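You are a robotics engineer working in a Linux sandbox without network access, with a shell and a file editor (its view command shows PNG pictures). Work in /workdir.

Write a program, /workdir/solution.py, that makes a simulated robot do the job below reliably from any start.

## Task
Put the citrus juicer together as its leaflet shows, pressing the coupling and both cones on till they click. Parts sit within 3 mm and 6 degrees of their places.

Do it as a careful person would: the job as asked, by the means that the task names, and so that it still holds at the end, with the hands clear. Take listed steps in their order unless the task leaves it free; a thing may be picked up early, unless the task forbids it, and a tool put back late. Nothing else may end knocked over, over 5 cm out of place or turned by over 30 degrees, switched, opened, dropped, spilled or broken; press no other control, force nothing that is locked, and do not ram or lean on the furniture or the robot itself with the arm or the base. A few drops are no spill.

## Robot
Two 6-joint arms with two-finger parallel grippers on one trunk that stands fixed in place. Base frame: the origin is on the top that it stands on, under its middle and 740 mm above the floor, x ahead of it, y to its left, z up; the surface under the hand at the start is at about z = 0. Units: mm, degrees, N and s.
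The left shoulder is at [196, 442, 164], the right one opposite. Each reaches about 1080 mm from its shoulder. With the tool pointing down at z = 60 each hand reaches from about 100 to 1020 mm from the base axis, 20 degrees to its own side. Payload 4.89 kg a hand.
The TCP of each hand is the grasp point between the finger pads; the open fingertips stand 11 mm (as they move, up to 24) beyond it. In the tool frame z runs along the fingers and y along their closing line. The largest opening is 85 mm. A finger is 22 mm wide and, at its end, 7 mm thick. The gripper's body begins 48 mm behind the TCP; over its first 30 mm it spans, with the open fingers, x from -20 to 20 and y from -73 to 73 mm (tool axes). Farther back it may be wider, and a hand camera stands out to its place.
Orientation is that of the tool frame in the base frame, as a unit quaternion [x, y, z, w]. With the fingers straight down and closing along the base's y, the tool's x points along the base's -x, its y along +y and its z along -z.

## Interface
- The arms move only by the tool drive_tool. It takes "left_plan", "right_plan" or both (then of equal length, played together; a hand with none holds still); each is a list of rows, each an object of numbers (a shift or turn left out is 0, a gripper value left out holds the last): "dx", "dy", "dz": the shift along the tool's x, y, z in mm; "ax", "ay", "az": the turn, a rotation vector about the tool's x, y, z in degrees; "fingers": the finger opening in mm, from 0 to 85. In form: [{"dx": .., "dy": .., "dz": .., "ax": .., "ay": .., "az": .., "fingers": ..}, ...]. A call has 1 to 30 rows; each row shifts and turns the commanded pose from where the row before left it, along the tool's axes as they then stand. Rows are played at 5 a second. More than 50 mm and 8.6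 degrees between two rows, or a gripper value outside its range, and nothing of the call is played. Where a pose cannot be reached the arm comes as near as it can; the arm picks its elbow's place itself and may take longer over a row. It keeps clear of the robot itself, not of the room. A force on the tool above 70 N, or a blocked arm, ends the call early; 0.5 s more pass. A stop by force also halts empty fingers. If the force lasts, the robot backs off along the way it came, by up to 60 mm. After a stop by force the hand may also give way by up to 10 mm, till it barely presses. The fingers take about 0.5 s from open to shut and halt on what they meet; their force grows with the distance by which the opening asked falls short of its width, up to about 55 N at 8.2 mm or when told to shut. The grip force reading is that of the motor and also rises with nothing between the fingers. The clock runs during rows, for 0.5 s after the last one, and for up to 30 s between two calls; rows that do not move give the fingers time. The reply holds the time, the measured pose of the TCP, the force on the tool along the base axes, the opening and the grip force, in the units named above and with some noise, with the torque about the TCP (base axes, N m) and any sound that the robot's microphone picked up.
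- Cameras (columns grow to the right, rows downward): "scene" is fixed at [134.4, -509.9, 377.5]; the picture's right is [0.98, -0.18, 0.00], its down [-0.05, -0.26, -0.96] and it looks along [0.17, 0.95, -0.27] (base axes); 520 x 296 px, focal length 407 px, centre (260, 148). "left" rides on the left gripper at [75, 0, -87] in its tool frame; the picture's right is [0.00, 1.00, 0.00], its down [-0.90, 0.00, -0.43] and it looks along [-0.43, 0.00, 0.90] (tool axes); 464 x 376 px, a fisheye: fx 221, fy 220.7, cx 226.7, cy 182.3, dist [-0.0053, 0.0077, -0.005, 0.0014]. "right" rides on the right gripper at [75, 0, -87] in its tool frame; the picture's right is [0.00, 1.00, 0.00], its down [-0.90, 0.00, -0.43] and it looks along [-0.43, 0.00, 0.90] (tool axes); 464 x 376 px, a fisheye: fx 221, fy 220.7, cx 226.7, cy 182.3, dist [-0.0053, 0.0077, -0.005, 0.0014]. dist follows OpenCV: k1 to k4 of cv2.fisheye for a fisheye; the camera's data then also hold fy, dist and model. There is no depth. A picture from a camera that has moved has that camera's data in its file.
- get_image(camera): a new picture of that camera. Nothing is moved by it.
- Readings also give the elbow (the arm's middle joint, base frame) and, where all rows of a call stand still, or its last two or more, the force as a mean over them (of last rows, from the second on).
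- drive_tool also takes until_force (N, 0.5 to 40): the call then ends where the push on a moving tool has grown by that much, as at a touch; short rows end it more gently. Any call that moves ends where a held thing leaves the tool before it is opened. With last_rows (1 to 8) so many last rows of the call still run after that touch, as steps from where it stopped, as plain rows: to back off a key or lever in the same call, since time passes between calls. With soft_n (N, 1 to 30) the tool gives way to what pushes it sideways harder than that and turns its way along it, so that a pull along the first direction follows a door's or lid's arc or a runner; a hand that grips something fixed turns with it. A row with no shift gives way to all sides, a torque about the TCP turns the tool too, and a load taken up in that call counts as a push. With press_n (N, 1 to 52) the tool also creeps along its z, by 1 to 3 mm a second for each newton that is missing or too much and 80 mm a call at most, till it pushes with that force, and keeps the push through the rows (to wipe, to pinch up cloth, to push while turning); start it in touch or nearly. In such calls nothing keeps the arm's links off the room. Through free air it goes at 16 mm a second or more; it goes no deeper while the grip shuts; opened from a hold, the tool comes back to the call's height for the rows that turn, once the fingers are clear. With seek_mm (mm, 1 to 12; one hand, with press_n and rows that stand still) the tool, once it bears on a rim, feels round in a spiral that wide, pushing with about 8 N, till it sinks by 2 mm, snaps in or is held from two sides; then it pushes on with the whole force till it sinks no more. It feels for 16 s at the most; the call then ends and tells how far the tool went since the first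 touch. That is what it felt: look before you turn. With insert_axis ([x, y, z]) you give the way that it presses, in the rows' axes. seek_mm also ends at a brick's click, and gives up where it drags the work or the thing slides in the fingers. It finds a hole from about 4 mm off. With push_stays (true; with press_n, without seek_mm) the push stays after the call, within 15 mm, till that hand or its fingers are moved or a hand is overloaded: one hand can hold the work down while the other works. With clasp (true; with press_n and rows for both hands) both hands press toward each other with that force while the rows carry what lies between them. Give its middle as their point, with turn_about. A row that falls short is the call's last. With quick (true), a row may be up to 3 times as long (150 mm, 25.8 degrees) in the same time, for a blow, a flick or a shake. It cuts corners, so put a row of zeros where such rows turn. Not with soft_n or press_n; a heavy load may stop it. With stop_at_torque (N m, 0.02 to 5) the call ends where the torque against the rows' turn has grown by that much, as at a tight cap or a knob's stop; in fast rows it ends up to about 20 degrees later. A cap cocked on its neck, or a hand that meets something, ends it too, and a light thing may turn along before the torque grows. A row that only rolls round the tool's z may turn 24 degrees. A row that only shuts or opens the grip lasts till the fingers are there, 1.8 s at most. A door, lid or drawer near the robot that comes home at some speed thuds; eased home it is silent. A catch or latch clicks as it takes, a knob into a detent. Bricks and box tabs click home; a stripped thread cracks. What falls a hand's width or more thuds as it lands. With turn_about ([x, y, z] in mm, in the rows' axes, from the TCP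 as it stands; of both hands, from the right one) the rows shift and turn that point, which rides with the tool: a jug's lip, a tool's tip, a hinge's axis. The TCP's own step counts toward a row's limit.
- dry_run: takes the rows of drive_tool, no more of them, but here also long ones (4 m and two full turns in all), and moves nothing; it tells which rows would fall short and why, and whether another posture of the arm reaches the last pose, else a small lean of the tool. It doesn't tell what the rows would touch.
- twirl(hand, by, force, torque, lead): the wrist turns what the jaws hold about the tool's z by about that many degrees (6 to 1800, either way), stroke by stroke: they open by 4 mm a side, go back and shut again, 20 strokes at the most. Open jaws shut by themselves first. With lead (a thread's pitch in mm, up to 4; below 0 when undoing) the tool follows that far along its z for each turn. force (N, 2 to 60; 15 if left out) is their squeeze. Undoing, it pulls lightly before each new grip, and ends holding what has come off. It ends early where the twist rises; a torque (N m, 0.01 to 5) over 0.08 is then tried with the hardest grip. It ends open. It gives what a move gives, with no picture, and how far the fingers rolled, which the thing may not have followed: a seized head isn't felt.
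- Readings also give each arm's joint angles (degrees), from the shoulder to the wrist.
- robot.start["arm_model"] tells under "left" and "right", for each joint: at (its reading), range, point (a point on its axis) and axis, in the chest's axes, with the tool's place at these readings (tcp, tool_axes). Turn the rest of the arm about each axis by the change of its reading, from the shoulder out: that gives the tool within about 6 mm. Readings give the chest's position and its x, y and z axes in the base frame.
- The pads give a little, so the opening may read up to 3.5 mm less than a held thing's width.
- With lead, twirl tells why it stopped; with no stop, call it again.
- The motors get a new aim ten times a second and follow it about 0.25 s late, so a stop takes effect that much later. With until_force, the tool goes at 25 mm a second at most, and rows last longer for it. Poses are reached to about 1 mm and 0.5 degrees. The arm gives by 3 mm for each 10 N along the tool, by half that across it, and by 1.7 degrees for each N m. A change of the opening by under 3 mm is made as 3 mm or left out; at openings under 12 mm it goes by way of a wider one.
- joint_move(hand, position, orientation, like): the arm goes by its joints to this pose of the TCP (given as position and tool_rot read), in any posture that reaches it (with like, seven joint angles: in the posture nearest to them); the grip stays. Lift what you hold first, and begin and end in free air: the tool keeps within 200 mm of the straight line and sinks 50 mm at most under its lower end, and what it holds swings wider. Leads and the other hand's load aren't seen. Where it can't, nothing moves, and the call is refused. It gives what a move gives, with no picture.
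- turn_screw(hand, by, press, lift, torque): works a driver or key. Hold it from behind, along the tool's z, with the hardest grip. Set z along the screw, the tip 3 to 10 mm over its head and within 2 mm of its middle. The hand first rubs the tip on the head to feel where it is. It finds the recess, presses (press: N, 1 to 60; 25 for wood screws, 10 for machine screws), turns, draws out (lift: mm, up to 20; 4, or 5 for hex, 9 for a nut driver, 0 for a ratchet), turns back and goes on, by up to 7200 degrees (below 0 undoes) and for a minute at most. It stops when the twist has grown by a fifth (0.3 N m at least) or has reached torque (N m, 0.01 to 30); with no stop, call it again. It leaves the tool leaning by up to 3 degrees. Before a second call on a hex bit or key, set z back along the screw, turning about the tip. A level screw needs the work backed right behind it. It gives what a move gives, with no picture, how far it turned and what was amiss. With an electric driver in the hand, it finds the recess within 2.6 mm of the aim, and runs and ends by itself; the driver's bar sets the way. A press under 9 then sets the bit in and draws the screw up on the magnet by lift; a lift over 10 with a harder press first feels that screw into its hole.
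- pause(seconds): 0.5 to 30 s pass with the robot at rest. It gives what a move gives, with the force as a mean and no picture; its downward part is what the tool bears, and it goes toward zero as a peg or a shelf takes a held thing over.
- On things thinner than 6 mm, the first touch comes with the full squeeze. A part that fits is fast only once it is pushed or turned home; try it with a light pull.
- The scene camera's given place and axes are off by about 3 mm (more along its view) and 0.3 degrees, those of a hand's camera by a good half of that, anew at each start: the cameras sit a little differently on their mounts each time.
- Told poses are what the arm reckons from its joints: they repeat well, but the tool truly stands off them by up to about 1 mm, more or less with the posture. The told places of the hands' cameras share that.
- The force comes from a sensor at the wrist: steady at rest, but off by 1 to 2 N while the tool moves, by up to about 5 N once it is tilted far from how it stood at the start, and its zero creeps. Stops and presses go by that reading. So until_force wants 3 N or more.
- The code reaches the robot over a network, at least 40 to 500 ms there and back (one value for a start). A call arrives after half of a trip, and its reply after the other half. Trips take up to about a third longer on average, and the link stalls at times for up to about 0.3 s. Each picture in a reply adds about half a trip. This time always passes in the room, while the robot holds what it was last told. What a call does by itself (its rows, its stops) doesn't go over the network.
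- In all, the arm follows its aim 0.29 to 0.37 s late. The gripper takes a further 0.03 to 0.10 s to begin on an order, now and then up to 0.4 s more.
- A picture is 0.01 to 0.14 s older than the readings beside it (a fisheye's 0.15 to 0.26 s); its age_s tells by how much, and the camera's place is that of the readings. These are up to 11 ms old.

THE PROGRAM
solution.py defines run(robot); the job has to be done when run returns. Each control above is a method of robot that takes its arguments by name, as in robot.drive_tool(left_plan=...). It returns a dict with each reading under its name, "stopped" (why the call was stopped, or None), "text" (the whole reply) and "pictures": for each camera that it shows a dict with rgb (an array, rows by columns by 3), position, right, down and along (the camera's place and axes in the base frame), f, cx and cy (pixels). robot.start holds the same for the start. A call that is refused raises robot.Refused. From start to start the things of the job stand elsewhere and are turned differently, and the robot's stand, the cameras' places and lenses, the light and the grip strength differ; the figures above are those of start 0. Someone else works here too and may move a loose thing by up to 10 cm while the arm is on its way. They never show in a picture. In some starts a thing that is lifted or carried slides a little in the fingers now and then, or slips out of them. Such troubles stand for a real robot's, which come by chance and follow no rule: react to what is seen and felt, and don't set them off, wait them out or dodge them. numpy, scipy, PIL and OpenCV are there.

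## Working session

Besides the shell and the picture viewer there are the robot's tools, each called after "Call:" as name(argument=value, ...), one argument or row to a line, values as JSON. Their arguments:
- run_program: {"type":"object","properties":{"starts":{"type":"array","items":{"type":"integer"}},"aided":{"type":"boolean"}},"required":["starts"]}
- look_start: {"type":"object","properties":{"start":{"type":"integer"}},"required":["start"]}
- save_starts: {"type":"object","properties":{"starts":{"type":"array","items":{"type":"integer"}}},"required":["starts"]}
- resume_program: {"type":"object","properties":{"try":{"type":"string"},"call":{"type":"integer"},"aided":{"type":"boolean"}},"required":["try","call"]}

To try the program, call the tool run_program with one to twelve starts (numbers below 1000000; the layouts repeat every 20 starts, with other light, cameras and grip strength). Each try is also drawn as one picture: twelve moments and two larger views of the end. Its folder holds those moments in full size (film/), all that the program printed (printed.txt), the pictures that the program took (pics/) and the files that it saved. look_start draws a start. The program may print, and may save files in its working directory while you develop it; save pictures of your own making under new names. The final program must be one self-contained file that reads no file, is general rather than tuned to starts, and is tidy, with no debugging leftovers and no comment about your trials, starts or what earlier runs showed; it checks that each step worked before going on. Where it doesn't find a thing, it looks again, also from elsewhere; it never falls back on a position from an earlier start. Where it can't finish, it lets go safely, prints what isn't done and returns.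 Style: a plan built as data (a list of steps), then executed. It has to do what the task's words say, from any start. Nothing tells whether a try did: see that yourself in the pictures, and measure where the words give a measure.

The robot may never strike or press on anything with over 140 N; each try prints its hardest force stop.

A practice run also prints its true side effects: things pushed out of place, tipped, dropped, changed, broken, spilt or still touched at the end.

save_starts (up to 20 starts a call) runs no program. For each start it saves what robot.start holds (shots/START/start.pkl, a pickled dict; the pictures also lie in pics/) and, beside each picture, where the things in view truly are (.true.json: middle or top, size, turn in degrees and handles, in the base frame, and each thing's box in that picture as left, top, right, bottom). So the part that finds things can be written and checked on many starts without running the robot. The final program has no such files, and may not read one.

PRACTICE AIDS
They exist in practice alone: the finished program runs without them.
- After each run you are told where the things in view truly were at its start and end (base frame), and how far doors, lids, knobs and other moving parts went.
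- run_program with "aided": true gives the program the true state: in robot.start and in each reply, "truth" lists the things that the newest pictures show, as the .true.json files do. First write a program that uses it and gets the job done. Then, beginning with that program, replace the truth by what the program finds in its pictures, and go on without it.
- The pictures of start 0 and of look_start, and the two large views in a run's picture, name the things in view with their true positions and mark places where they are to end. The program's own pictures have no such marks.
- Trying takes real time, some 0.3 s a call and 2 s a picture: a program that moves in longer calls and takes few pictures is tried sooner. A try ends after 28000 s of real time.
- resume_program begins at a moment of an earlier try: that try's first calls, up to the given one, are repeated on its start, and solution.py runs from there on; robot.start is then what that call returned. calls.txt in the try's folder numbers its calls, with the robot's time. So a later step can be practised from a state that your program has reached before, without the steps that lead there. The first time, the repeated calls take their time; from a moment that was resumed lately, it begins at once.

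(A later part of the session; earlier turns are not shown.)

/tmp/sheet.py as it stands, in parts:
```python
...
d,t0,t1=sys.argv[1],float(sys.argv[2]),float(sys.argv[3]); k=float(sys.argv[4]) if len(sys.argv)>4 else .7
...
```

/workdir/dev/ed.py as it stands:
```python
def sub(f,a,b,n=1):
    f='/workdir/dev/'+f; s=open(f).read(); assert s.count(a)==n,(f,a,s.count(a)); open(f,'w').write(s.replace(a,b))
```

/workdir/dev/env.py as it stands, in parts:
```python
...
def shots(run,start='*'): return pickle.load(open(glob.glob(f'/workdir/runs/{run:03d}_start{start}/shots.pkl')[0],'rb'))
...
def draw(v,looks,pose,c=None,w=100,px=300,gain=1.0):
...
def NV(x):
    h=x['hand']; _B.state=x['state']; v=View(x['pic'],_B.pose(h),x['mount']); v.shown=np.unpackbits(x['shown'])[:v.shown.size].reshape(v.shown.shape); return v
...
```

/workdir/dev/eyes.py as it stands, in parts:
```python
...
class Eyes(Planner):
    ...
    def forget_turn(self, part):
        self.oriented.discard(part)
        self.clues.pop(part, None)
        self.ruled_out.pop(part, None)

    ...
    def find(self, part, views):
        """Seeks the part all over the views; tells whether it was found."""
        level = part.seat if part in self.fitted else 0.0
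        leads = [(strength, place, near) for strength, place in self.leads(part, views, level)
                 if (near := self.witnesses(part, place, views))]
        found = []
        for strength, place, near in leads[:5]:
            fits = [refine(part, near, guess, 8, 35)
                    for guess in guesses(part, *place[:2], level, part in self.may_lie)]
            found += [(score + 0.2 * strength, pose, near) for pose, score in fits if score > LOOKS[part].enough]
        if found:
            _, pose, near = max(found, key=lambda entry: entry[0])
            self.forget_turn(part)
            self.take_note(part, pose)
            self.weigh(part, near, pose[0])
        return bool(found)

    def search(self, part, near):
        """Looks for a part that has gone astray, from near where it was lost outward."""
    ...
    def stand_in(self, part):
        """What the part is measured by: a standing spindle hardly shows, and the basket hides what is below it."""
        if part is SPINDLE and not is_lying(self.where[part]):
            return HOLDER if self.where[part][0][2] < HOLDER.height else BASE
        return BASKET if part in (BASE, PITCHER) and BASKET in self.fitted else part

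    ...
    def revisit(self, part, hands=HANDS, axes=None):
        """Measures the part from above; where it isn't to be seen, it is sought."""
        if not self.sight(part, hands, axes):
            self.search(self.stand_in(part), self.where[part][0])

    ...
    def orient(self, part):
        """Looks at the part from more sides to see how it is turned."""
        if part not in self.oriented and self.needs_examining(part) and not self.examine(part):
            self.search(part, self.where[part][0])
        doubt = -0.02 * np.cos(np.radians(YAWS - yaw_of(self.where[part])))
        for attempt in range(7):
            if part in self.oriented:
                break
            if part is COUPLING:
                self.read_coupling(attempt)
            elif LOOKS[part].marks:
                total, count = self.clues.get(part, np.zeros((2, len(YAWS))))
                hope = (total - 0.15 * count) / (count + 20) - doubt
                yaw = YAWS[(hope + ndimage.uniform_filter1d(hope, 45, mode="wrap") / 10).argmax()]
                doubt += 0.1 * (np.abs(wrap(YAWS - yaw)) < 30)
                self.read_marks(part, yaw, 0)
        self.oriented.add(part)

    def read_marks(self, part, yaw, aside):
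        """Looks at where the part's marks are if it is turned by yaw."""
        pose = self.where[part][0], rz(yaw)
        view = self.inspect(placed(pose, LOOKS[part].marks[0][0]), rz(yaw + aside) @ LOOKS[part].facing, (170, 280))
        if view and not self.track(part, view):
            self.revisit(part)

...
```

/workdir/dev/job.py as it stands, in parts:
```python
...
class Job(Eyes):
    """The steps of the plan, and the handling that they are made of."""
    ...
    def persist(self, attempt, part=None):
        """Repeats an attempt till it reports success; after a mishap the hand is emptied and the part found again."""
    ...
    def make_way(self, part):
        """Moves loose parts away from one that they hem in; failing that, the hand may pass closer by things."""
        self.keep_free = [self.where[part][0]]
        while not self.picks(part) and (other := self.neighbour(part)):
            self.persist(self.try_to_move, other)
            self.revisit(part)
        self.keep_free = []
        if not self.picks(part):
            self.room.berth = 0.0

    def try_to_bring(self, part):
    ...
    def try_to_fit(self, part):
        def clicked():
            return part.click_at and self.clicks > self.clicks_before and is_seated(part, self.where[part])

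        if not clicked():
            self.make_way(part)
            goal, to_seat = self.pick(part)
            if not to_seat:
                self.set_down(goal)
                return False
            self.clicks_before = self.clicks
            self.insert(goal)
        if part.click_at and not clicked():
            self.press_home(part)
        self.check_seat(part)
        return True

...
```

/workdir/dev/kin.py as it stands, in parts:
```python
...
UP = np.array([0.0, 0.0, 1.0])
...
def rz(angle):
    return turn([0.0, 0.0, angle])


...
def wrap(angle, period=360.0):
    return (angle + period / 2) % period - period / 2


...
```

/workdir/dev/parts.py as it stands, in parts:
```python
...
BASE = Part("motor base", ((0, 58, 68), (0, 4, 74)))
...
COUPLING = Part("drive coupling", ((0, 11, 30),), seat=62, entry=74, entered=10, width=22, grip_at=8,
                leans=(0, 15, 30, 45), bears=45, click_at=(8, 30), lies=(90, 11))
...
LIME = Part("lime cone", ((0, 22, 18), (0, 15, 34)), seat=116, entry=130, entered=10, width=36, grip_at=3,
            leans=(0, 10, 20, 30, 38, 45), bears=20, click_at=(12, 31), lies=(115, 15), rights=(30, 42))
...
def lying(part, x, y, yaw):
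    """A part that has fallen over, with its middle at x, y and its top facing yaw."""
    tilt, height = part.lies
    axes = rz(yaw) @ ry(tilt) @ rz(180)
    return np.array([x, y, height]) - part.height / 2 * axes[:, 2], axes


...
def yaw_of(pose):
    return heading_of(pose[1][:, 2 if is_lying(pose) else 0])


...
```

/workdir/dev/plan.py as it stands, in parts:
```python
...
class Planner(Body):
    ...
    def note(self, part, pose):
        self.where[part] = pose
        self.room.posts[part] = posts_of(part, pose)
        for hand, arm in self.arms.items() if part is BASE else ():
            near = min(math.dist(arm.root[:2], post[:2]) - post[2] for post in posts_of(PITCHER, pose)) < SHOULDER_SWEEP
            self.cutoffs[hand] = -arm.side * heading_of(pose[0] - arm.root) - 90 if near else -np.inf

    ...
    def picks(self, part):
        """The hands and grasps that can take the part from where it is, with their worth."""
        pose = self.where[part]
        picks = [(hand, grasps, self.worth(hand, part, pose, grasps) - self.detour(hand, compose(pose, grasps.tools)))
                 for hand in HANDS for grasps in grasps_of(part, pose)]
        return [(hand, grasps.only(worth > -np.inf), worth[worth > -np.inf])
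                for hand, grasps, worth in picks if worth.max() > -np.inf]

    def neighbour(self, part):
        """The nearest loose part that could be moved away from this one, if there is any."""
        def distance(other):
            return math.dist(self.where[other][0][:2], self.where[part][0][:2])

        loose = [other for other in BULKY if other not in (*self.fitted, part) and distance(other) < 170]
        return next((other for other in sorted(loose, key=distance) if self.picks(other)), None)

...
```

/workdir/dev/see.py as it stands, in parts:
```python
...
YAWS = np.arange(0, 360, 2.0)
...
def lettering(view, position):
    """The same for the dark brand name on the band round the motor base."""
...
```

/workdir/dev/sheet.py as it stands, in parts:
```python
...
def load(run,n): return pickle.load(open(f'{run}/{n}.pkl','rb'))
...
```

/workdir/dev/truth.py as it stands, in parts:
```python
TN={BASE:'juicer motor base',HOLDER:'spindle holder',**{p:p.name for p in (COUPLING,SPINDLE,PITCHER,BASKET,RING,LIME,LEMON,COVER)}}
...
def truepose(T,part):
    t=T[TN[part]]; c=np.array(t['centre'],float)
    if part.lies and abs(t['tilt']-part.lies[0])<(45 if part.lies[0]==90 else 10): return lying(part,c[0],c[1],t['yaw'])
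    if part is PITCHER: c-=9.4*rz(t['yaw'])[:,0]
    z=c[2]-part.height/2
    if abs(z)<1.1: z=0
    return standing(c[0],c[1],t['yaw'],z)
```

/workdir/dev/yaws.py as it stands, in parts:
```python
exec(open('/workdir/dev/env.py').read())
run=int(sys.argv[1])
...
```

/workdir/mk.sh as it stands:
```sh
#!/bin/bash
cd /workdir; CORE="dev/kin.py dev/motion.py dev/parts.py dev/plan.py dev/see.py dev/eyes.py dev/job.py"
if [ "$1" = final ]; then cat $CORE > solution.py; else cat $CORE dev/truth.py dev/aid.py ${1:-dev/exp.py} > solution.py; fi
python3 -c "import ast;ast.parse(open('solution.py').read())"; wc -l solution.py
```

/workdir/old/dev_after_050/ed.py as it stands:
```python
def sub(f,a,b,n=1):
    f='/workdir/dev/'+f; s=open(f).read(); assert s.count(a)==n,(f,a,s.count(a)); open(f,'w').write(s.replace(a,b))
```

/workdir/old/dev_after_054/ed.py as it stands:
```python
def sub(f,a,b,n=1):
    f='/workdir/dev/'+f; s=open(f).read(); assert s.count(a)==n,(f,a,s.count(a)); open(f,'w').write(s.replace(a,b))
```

View /workdir/runs/057_start469/film.png

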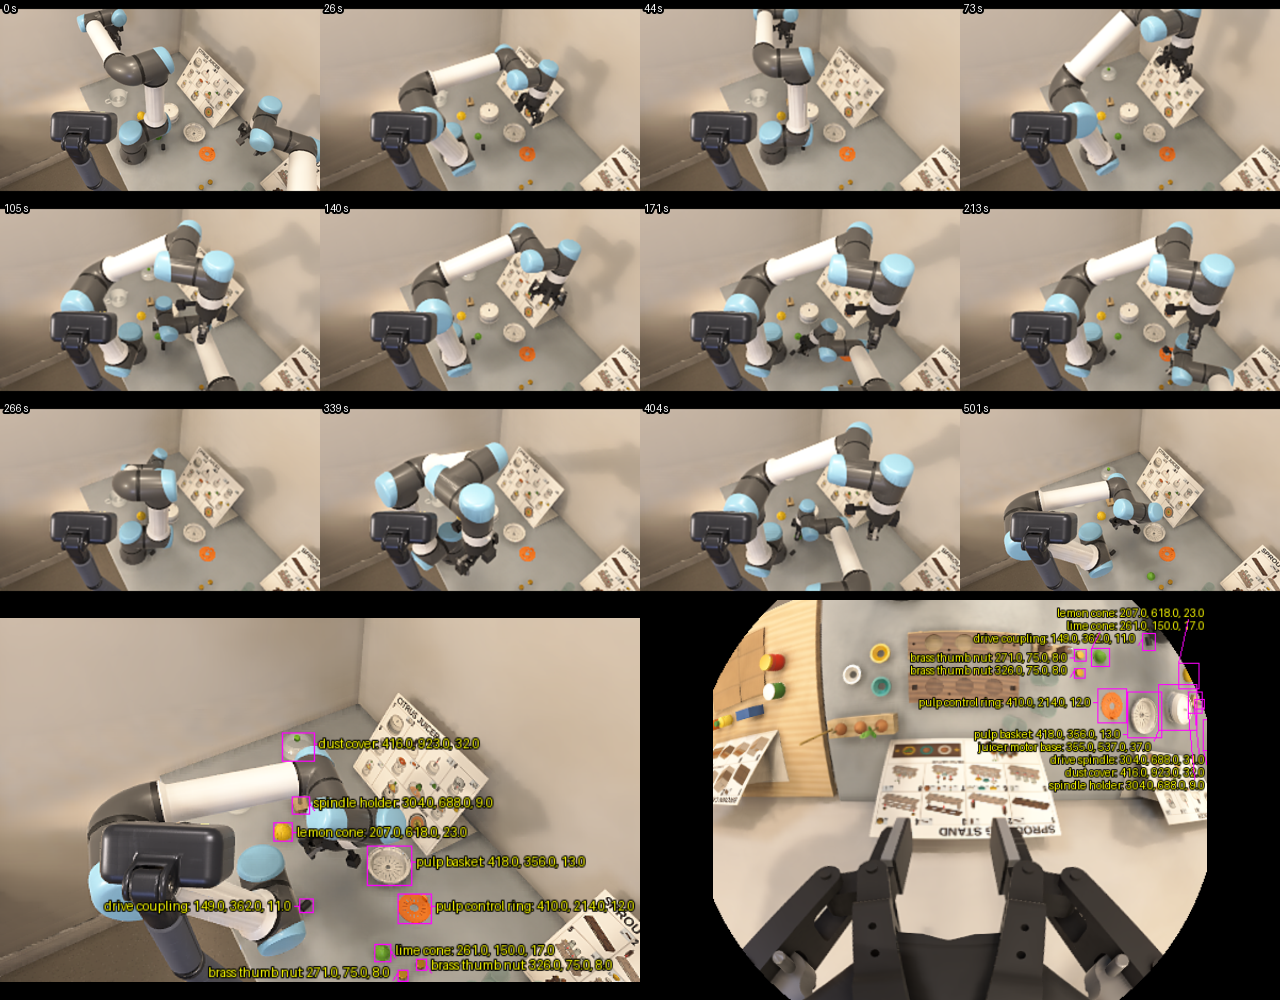

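```bash
cd /workdir && grep -v ' look ' runs/057_start463/log.txt | cut -c1-150 | grep -E "motor base|pitcher|Trying|STOPPED" | sed -E 's/ +/ /g' | uniq | head -70
```

```text
 34 find motor base True at [213.6 354.8 37. ] yaw 0 ERR [-1.4 -0.2 -0. ] yaw -177 tilt 0
 34 find juice pitcher True at [427. 675.9 30. ] yaw -79 ERR [-0.2 -1.3 0. ] yaw 0 tilt 0
 51 track motor base True 0.29 at [213.6 354.8 37. ] yaw 81 ERR [-1.4 -0.2 -0. ] yaw -96 tilt 0
 56 track motor base True 0.38 at [213.6 354.8 37. ] yaw -176 ERR [-1.4 -0.2 0. ] yaw 7 tilt 0
 64 track motor base True 0.69 at [215.1 354.8 37. ] yaw -176 ERR [ 0.1 -0.2 -0. ] yaw 7 tilt 0
 70 track motor base True 0.48 at [215.1 354.8 37. ] yaw -176 ERR [ 0.1 -0.2 -0. ] yaw 7 tilt 0
 75 track motor base False 0.05 at [215.1 354.8 37. ] yaw -176 ERR [-57.9 -49.2 -0. ] yaw 7 tilt 0
 78 track motor base False 0.09 at [215.1 354.8 37. ] yaw -176 ERR [-57.9 -49.2 -0. ] yaw 7 tilt 0
 78 find motor base True at [272.6 404.2 37. ] yaw 0 ERR [-0.4 0.2 -0. ] yaw -177 tilt 0
 87 track motor base True 0.42 at [272.6 404.2 37. ] yaw 119 ERR [-0.4 0.2 -0. ] yaw -58 tilt 0
 95 track motor base True 0.5 at [272.6 404.2 37. ] yaw 119 ERR [-0.4 0.2 -0. ] yaw -58 tilt 0
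 95 orient motor base None at [272.6 404.2 37. ] yaw 119 ERR [-0.4 0.2 -0. ] yaw -58 tilt 0
 114 track motor base True 0.34 at [272.6 404.2 37. ] yaw 161 ERR [-0.4 0.2 -0. ] yaw -16 tilt 0
 117 track motor base True 0.39 at [272.6 404.2 37. ] yaw 161 ERR [-0.4 0.2 -0. ] yaw -16 tilt 0
 120 track motor base True 0.32 at [272.6 404.2 37. ] yaw 161 ERR [-0.4 0.2 -0. ] yaw -16 tilt 0
 124 track motor base True 0.43 at [272.6 404.2 37. ] yaw 161 ERR [-0.4 0.2 -0. ] yaw -16 tilt 0
 124 orient_anew motor base at [272.6 404.2 37. ] yaw 161 ERR [-0.4 0.2 -0. ] yaw -16 tilt 0
 200 track motor base True 0.54 at [272.6 404.2 37. ] yaw 161 ERR [-0.4 0.2 -0. ] yaw -16 tilt 0
 277 track motor base True 0.71 at [271.2 405.6 37. ] yaw 161 ERR [-0.8 -0.4 -0. ] yaw -16 tilt 0
 294 track motor base True 0.7 at [271.8 405.8 37. ] yaw 161 ERR [-0.2 -0.2 -0. ] yaw -16 tilt 0
 294 fit juice pitcher
 294 pick juice pitcher
 294 orient motor base None at [271.8 405.8 37. ] yaw 161 ERR [-0.2 -0.2 -0. ] yaw -16 tilt 0
 294 orient juice pitcher None at [427. 675.9 30. ] yaw -79 ERR [-0.2 -1.3 0. ] yaw 0 tilt 0
 309 track juice pitcher True 0.53 at [427.6 676.3 30. ] yaw -79 ERR [ 0.3 -0.9 0. ] yaw 0 tilt 0
 314 track juice pitcher True 0.61 at [427.6 676.3 30. ] yaw -79 ERR [ 0.3 -0.9 -0. ] yaw 0 tilt 0
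 322 insert juice pitcher
 322 STOPPED stopped in row 9 (left hand): the held thing left the tool; the commanded pose is now the measured one
Trying again: the left arm didn't get through.
 326 put_back juice pitcher
 331 retrieve juice pitcher
 331 search juice pitcher
 335 find juice pitcher False at [395.4 466.7 167.9] yaw -135 ERR [-40.6 -84.9 137.9] yaw -119 tilt 0
 338 find juice pitcher True at [435.8 551.9 30. ] yaw -17 ERR [-0.2 0.3 -0. ] yaw -1 tilt 0
 338 pick juice pitcher
 338 orient motor base None at [271.8 405.8 37. ] yaw 161 ERR [-0.2 -0.2 -0. ] yaw -16 tilt 0
 338 orient juice pitcher None at [435.8 551.9 30. ] yaw -17 ERR [-0.2 0.3 -0. ] yaw -1 tilt 0
 347 track juice pitcher True 0.54 at [436. 551.5 30. ] yaw -16 ERR [-0. -0.1 -0. ] yaw -0 tilt 0
 351 track juice pitcher True 0.54 at [436.2 551.5 30. ] yaw -16 ERR [ 0.2 -0.1 -0. ] yaw -0 tilt 0
 360 insert juice pitcher
 367 track motor base True 0.64 at [271.8 405.3 37. ] yaw 161 ERR [-0.2 -0.7 -0. ] yaw -16 tilt 0
 383 check_seat juice pitcher
 390 track juice pitcher True 0.48 at [272.3 405.5 92. ] yaw 160 ERR [ 0.5 -0.5 0. ] yaw -1 tilt 0
 390 align juice pitcher
 390 orient juice pitcher None at [272.3 405.5 92. ] yaw 160 ERR [ 0.5 -0.5 0. ] yaw -1 tilt 0
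 395 track juice pitcher True 0.18 at [272.3 405.5 92. ] yaw 154 ERR [ 0.5 -0.5 -0. ] yaw -7 tilt 0
 398 track juice pitcher True 0.33 at [272.1 404.9 92. ] yaw 161 ERR [ 0.2 -1.1 -0. ] yaw 0 tilt 0
 402 track juice pitcher True 0.3 at [272.1 404.9 92. ] yaw 161 ERR [ 0.2 -1.1 -0. ] yaw -0 tilt 0
 402 orient_anew juice pitcher at [272.1 404.9 92. ] yaw 161 ERR [ 0.2 -1.1 0. ] yaw -0 tilt 0
 402 orient motor base None at [271.8 405.3 37. ] yaw 161 ERR [-0.2 -0.7 -0. ] yaw -16 tilt 0
 402 orient juice pitcher None at [272.1 404.9 92. ] yaw 161 ERR [ 0.2 -1.1 0. ] yaw -0 tilt 0
 433 track motor base True 0.55 at [271.6 406.4 37. ] yaw 161 ERR [-0.4 0.4 -0. ] yaw -16 tilt 0
 463 align juice pitcher
 463 orient juice pitcher None at [272.1 404.9 92. ] yaw 161 ERR [ 0.2 -1.1 0. ] yaw -0 tilt 0
 468 track juice pitcher True 0.6 at [272.1 404.9 92. ] yaw 160 ERR [ 0.2 -1.1 -0. ] yaw -1 tilt 0
 471 track juice pitcher True 0.6 at [272.1 404.9 92. ] yaw 160 ERR [ 0.2 -1.1 -0. ] yaw -1 tilt 0
 474 track juice pitcher True 0.56 at [272.1 404.9 92. ] yaw 160 ERR [ 0.2 -1.1 0. ] yaw -1 tilt 0
 474 orient_anew juice pitcher at [272.1 404.9 92. ] yaw 160 ERR [ 0.2 -1.1 0. ] yaw -1 tilt 0
 474 orient motor base None at [271.6 406.4 37. ] yaw 161 ERR [-0.4 0.4 -0. ] yaw -16 tilt 0
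 474 orient juice pitcher None at [272.1 404.9 92. ] yaw 160 ERR [ 0.2 -1.1 0. ] yaw -1 tilt 0
 546 orient motor base None at [271.6 406.4 37. ] yaw 161 ERR [-0.4 0.4 -0. ] yaw -16 tilt 0
 546 orient juice pitcher None at [272.1 404.9 92. ] yaw 160 ERR [ 0.2 -1.1 0. ] yaw -1 tilt 0
 724 align juice pitcher
 724 orient juice pitcher None at [272.1 404.9 92. ] yaw 160 ERR [ 0.2 -1.1 0. ] yaw -1 tilt 0
 730 track juice pitcher True 0.42 at [272.1 404.9 92. ] yaw 161 ERR [ 0.2 -1.1 0. ] yaw 0 tilt 0
 733 track juice pitcher True 0.33 at [272.1 404.9 92. ] yaw 162 ERR [ 0.2 -1.1 0. ] yaw 1 tilt 0
 733 orient_anew juice pitcher at [272.1 404.9 92. ] yaw 162 ERR [ 0.2 -1.1 0. ] yaw 1 tilt 0
 733 orient motor base None at [271.6 406.4 37. ] yaw 161 ERR [-0.4 0.4 -0. ] yaw -16 tilt 0
 733 orient juice pitcher None at [272.1 404.9 92. ] yaw 162 ERR [ 0.2 -1.1 0. ] yaw 1 tilt 0
 741 orient motor base None at [271.6 406.4 37. ] yaw 161 ERR [-0.4 0.4 -0. ] yaw -16 tilt 0
```

```bash
cd /workdir && sed -n 95,215p dev/kin.py
```

```text
def box(*sides):
    """The points of the grid with these values along its axes."""
    return np.stack(np.meshgrid(*sides, indexing="ij"), axis=-1).reshape(-1, len(sides)).astype(float)


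def lathe(*profile):
    """Points on a round body, from pairs of radius and height."""
    return np.vstack([circle(radius, height, 48) for radius, height in profile])


def tip_reach(gap):
    """How far the fingertips stand beyond the TCP at that opening."""
    return float(np.interp(gap, [0, 20, 40, 60, 85], [24.0, 24.0, 22.7, 18.9, 11.0]))


def hand_balls(gap):
    """Balls (x, y, z, radius in the tool frame) that enclose the gripper and its camera."""
    tip, half = tip_reach(gap), gap / 2
    balls = [(0, 0, -135, 42), (0, 0, -105, 40), (82, 0, -98, 26), (52, 0, -112, 16)]
    for s in (-1, 1):
        balls += [(0, s * 18, -74, 27), (0, s * (46 + 0.12 * gap), -68, 19), (0, s * (33 + 0.25 * gap), tip - 68, 17),
                  (0, s * (half + 14), tip - 48, 16), (0, s * (half + 5), tip - 28, 12),
                  (6, s * (half + 3.5), tip - 7, 6), (-6, s * (half + 3.5), tip - 7, 6)]
    return np.array(balls, float)


class Arm:
    """The kinematics and the shape of one arm, for many postures at once."""

    LATERAL, UPPER, FORE, WRIST, TOOL = 134.0, 425.0, 392.0, 100.0, 242.0

    def __init__(self, hand, start):
        model = start["arm_model"][hand]
        self.side = 1.0 if hand == "left" else -1.0
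        self.root = np.array(start["chest position"]) + model["point"][0]
        low, high = np.delete(np.array(model["range"]), 2, axis=0).T
        self.low = np.maximum(low + 4, [-999, -999, 14, -999, 28, -999])
        self.high = np.minimum(high - 3, [999, 999, 999, 999, 152, 999])

    def frames(self, joints):
        q = np.radians(np.atleast_2d(joints))[:, :, None]
        heading = -self.side * q[:, 0]
        ahead = np.hstack([np.cos(heading), np.sin(heading), 0 * heading])
        inward = self.side * np.cross(ahead, UP)
        elbow = self.root + self.UPPER * (np.sin(q[:, 1]) * ahead + np.cos(q[:, 1]) * UP)
        fore = q[:, 1] + q[:, 2]
        wrist = elbow + self.FORE * (np.sin(fore) * ahead + np.cos(fore) * UP)
        pitch = fore - q[:, 3]
        out = np.cos(pitch) * ahead - np.sin(pitch) * UP
        z = -(np.cos(pitch) * UP + np.sin(pitch) * ahead) * np.sin(q[:, 4]) + inward * np.cos(q[:, 4])
        x = -out * np.cos(q[:, 5]) + self.side * np.cross(z, out) * np.sin(q[:, 5])
        centre = wrist + self.LATERAL * inward + self.WRIST * out
        return inward, elbow, wrist, out, centre, np.stack([x, np.cross(z, x), z], axis=-1)

    def pose(self, joints):
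        *_, centre, axes = self.frames(joints)
        return centre + self.TOOL * axes[..., 2], axes

    def joints(self, position, axes):
        """The elbow-up posture for each tool pose; NaN where it is too far."""
        axes = np.reshape(axes, (-1, 3, 3))
        z = axes[..., 2]
        centre = np.reshape(position, (-1, 3)) - self.TOOL * z - self.root
        with np.errstate(invalid="ignore"):
            aside = np.arcsin(self.LATERAL / np.hypot(*centre[:, :2].T))
            heading = np.arctan2(centre[:, 1], centre[:, 0]) + self.side * aside
            ahead = np.stack([np.cos(heading), np.sin(heading), 0 * heading], axis=-1)
            inward = self.side * np.cross(ahead, UP)
            out = unit(self.side * np.cross(inward, z))
            wrist = centre - self.WRIST * out
            far, high = (wrist * ahead).sum(-1), wrist[:, 2]
            bend = np.arccos((far ** 2 + high ** 2 - self.UPPER ** 2 - self.FORE ** 2) / (2 * self.UPPER * self.FORE))
            lift = np.arctan2(far, high) - np.arctan2(self.FORE * np.sin(bend), self.UPPER + self.FORE * np.cos(bend))
            pitch = np.arctan2(-out[:, 2], (out * ahead).sum(-1))
            x = axes[..., 0]
            roll = np.arctan2(self.side * (x * np.cross(z, out)).sum(-1), -(x * out).sum(-1))
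            q = np.degrees(np.stack([-self.side * heading, lift, bend, lift + bend - pitch,
                                     np.arccos((z * inward).sum(-1)), roll], axis=-1))
        return q

    def links(self, joints):
        """For each link its two ends, its radius and the number of balls that stand for it."""
        inward, elbow, wrist, out, centre, axes = self.frames(joints)
        root = self.root + 0 * inward
        z = axes[..., 2]
        return [(root - 140 * UP, root + 20 * UP, 62, 4),
                (root + 60 * inward, root + 158 * inward - 0.05 * (elbow - root), 60, 3),
                (root + 138 * inward + 0.15 * (elbow - root), root + 138 * inward + 0.9 * (elbow - root), 52, 7),
                (elbow + 20 * inward, elbow + 147 * inward, 58, 4),
                (elbow + 7 * inward + 0.15 * (wrist - elbow), wrist + 7 * inward, 41, 9),
                (wrist - 13 * inward, wrist + 127 * inward, 42, 5),
                (centre - 110 * out, centre + 10 * out, 42, 4),
                (centre - 20 * z, centre + 80 * z, 42, 4)]

    def balls(self, joints, gap, load=()):
        groups = []
        for a, b, radius, count in self.links(joints):
            points = a[:, None] + np.linspace(0, 1, count)[:, None] * (b - a)[:, None]
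            groups.append((points, np.full(count, float(radius))))
        position, axes = self.pose(joints)
        for local in (hand_balls(gap), np.reshape(load, (-1, 4))):
            groups.append((position[:, None] + local[:, :3] @ axes.transpose(0, 2, 1), local[:, 3]))
        return groups


def between(first, second):
    """The least gap between two sets of balls, for each posture."""
    (p, r), (q, s) = first, second
    square = (p ** 2).sum(-1)[:, :, None] + (q ** 2).sum(-1)[:, None, :] - 2 * p @ q.transpose(0, 2, 1)
    return (np.sqrt(np.maximum(square, 0)) - r[:, None] - s).min(axis=(1, 2))


def slimmed(groups):
    """The arm's balls with its load made smaller: the robot keeps a wide berth of itself, but not of what it holds."""
    return [*groups[:-1], (groups[-1][0], groups[-1][1] - 28)]


def joined(groups):
    return np.concatenate([g[0] for g in groups], axis=1), np.concatenate([g[1] for g in groups])
```

```bash
cd /workdir && sed -n '/^  78/,/^ 124/p' runs/057_start463/log.txt | cut -c1-120; python3 - <<'E'
exec(open('dev/env.py').read())
S=shots(57,463)
idx=[i for i,x in enumerate(S) if 50<x['state']['time_s']<125]
ims=[]
for i in idx:
    x=S[i]; v=NV(x); p=truepose(x['truth'],BASE)
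    t,c=lettering(v,p[0]); sc=t/(c+20); b=sc.argmax()
    im=draw(v,[],p,p[0]+30*UP,150,230); cv2.putText(im,f'{i} {YAWS[b]:.0f} s{sc[b]:.2f} c{c[b]:.0f}',(3,15),0,.5,(0,0,255)); ims.append(im)
while len(ims)%4: ims.append(ims[0]*0)
cv2.imwrite('v/a.png',np.vstack([np.hstack(ims[k:k+4]) for k in range(0,len(ims),4)]))
E
```

```text
  78      look 12 r [214. 358. 227.]
  78     track motor base False 0.09 at [215.1 354.8  37. ] yaw -176 ERR [-57.9 -49.2  -0. ] yaw 7 tilt 0
  78     find motor base True at [272.6 404.2  37. ] yaw 0 ERR [-0.4  0.2 -0. ] yaw -177 tilt 0
  87      look 13 r [377. 239. 148.]
  87     track motor base True 0.42 at [272.6 404.2  37. ] yaw 119 ERR [-0.4  0.2 -0. ] yaw -58 tilt 0
  95      look 14 r [115. 286. 170.]
  95     track motor base True 0.5 at [272.6 404.2  37. ] yaw 119 ERR [-0.4  0.2 -0. ] yaw -58 tilt 0
  95    orient motor base None at [272.6 404.2  37. ] yaw 119 ERR [-0.4  0.2 -0. ] yaw -58 tilt 0
 114     look 15 l [416. 517. 152.]
 114    track motor base True 0.34 at [272.6 404.2  37. ] yaw 161 ERR [-0.4  0.2 -0. ] yaw -16 tilt 0
 117     look 16 l [438. 493. 149.]
 117    track motor base True 0.39 at [272.6 404.2  37. ] yaw 161 ERR [-0.4  0.2 -0. ] yaw -16 tilt 0
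 120     look 17 l [446. 493. 142.]
 120    track motor base True 0.32 at [272.6 404.2  37. ] yaw 161 ERR [-0.4  0.2 -0. ] yaw -16 tilt 0
 124     look 18 l [410. 527. 155.]
```

View /workdir/v/a.png

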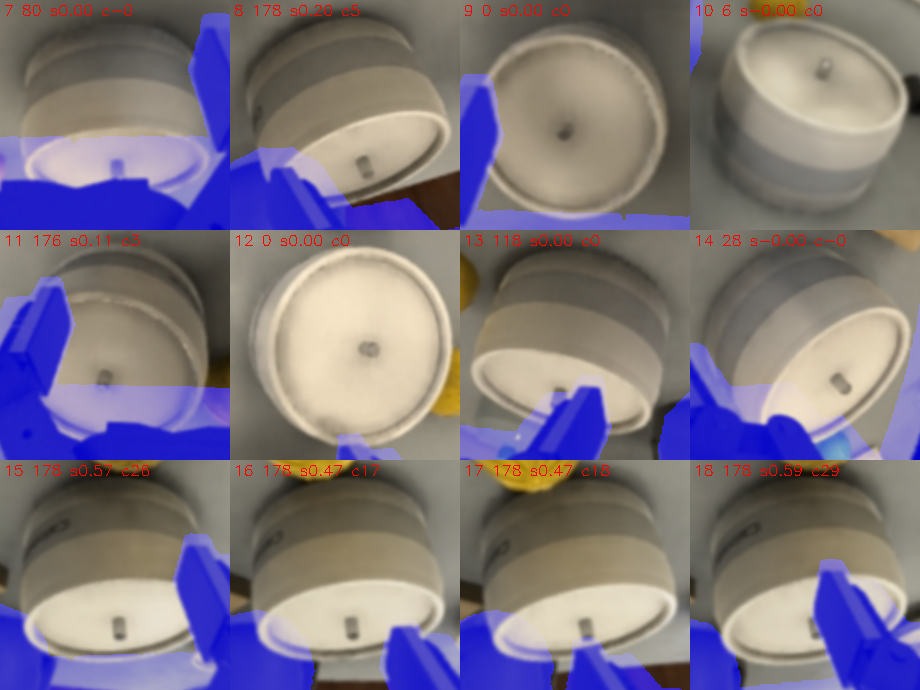

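```bash
cd /workdir && python3 - <<'E'
exec(open('/workdir/dev/ed.py').read())
sub('eyes.py','''        doubt = -0.02 * np.cos(np.radians(YAWS - yaw_of(self.where[part])))
        for attempt in range(7):
            if part in self.oriented:
                break
''','''        place, doubt = self.where[part][0], -0.02 * np.cos(np.radians(YAWS - yaw_of(self.where[part])))
        for attempt in range(10):
            if part in self.oriented:
                break
            if math.dist(place, self.where[part][0]) > 40 and attempt > 2:
                return self.orient(part)
''')
sub('eyes.py','''            self.forget_turn(part)
            self.ruled_out[part] = np.abs(wrap(YAWS - yaw_of(known))) > 45
            self.read_marks(part, yaw_of(known), aside)
''','''            if part in self.oriented:
                self.forget_turn(part)
            self.ruled_out[part] = np.abs(wrap(YAWS - yaw_of(known))) > (90 if part is BASE else 45)
            self.read_marks(part, yaw_of(known) + np.median(turns or 0), aside)
''')
E
cat > /tmp/t2.py <<'E'
exec(open('dev/env.py').read())
S=shots(57,469); N={p.name:p for p in TN}
first=pickle.load(open('/workdir/shots/9/start.pkl','rb'))
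class R: start=first
def mk(i):
    j=Job(R); x=S[i]; j.state=x['state']
    import re
    m=re.search(r'wall ([\d.]+) leaflet \((?:np.float64\()?([\d.]+)\)?, (?:np.float64\()?([\d.]+)',open('runs/057_start469/log.txt').read())
    j.room.wall=float(m[1]); j.room.leaflet=(float(m[2]),float(m[3])); j.room.right_end=j.room.wall-960
    for n,q in x['where'].items(): j.note(N[n],q)
    return j
j=mk(len(S)-1)
print([a.root for a in j.arms.values()])
del j.room.posts[LIME]
root=j.arms['left'].root
for ang in (-90,-60,-30,0,30,60):
    row=[]
    for r in (100,110,120,130,140,150,160,175):
        n=0
        for yaw in range(0,360,30):
            j.note(COUPLING,lying(COUPLING,*(root+r*rz(ang)[:,0])[:2],yaw)); n+=bool(j.picks(COUPLING))
        row.append(n)
    print(ang,row)
E
python3 /tmp/t2.py
```

```text
[array([ 60. , 420. , 163.9]), array([  60. , -420. ,  163.9])]
-90 [0, 2, 10, 12, 12, 12, 12, 12]
-60 [0, 2, 11, 12, 12, 12, 12, 12]
-30 [0, 3, 11, 12, 12, 12, 12, 12]
0 [0, 2, 9, 12, 12, 12, 12, 12]
30 [0, 1, 7, 12, 12, 12, 12, 12]
60 [0, 1, 7, 12, 12, 11, 12, 12]
```

```bash
cd /workdir && python3 - <<'E'
exec(open('/workdir/dev/ed.py').read())
sub('job.py','''            self.orient(part)
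            if self.stand_in(part) is part and middle_of''','''            self.orient(part)
            self.make_way(part)
            if self.stand_in(part) is part and middle_of''')
sub('job.py','''        if not clicked():
            self.make_way(part)
''','''        if not clicked():
''')
sub('job.py','''        self.keep_free = [self.where[part][0]]
        while not self.picks(part) and (other := self.neighbour(part)):
            self.persist(self.try_to_move, other)
            self.revisit(part)
        self.keep_free = []
        if not self.picks(part):
            self.room.berth = 0.0
''','''        while not self.picks(part):
            other = self.neighbour(part)
            if other is None:
                self.room.berth = 0.0
                return
            self.keep_free = [self.where[part][0]]
            self.persist(self.try_to_move, other)
            self.keep_free = []
            self.revisit(part)
''')
E
./mk.sh
```

```text
2310 solution.py
```

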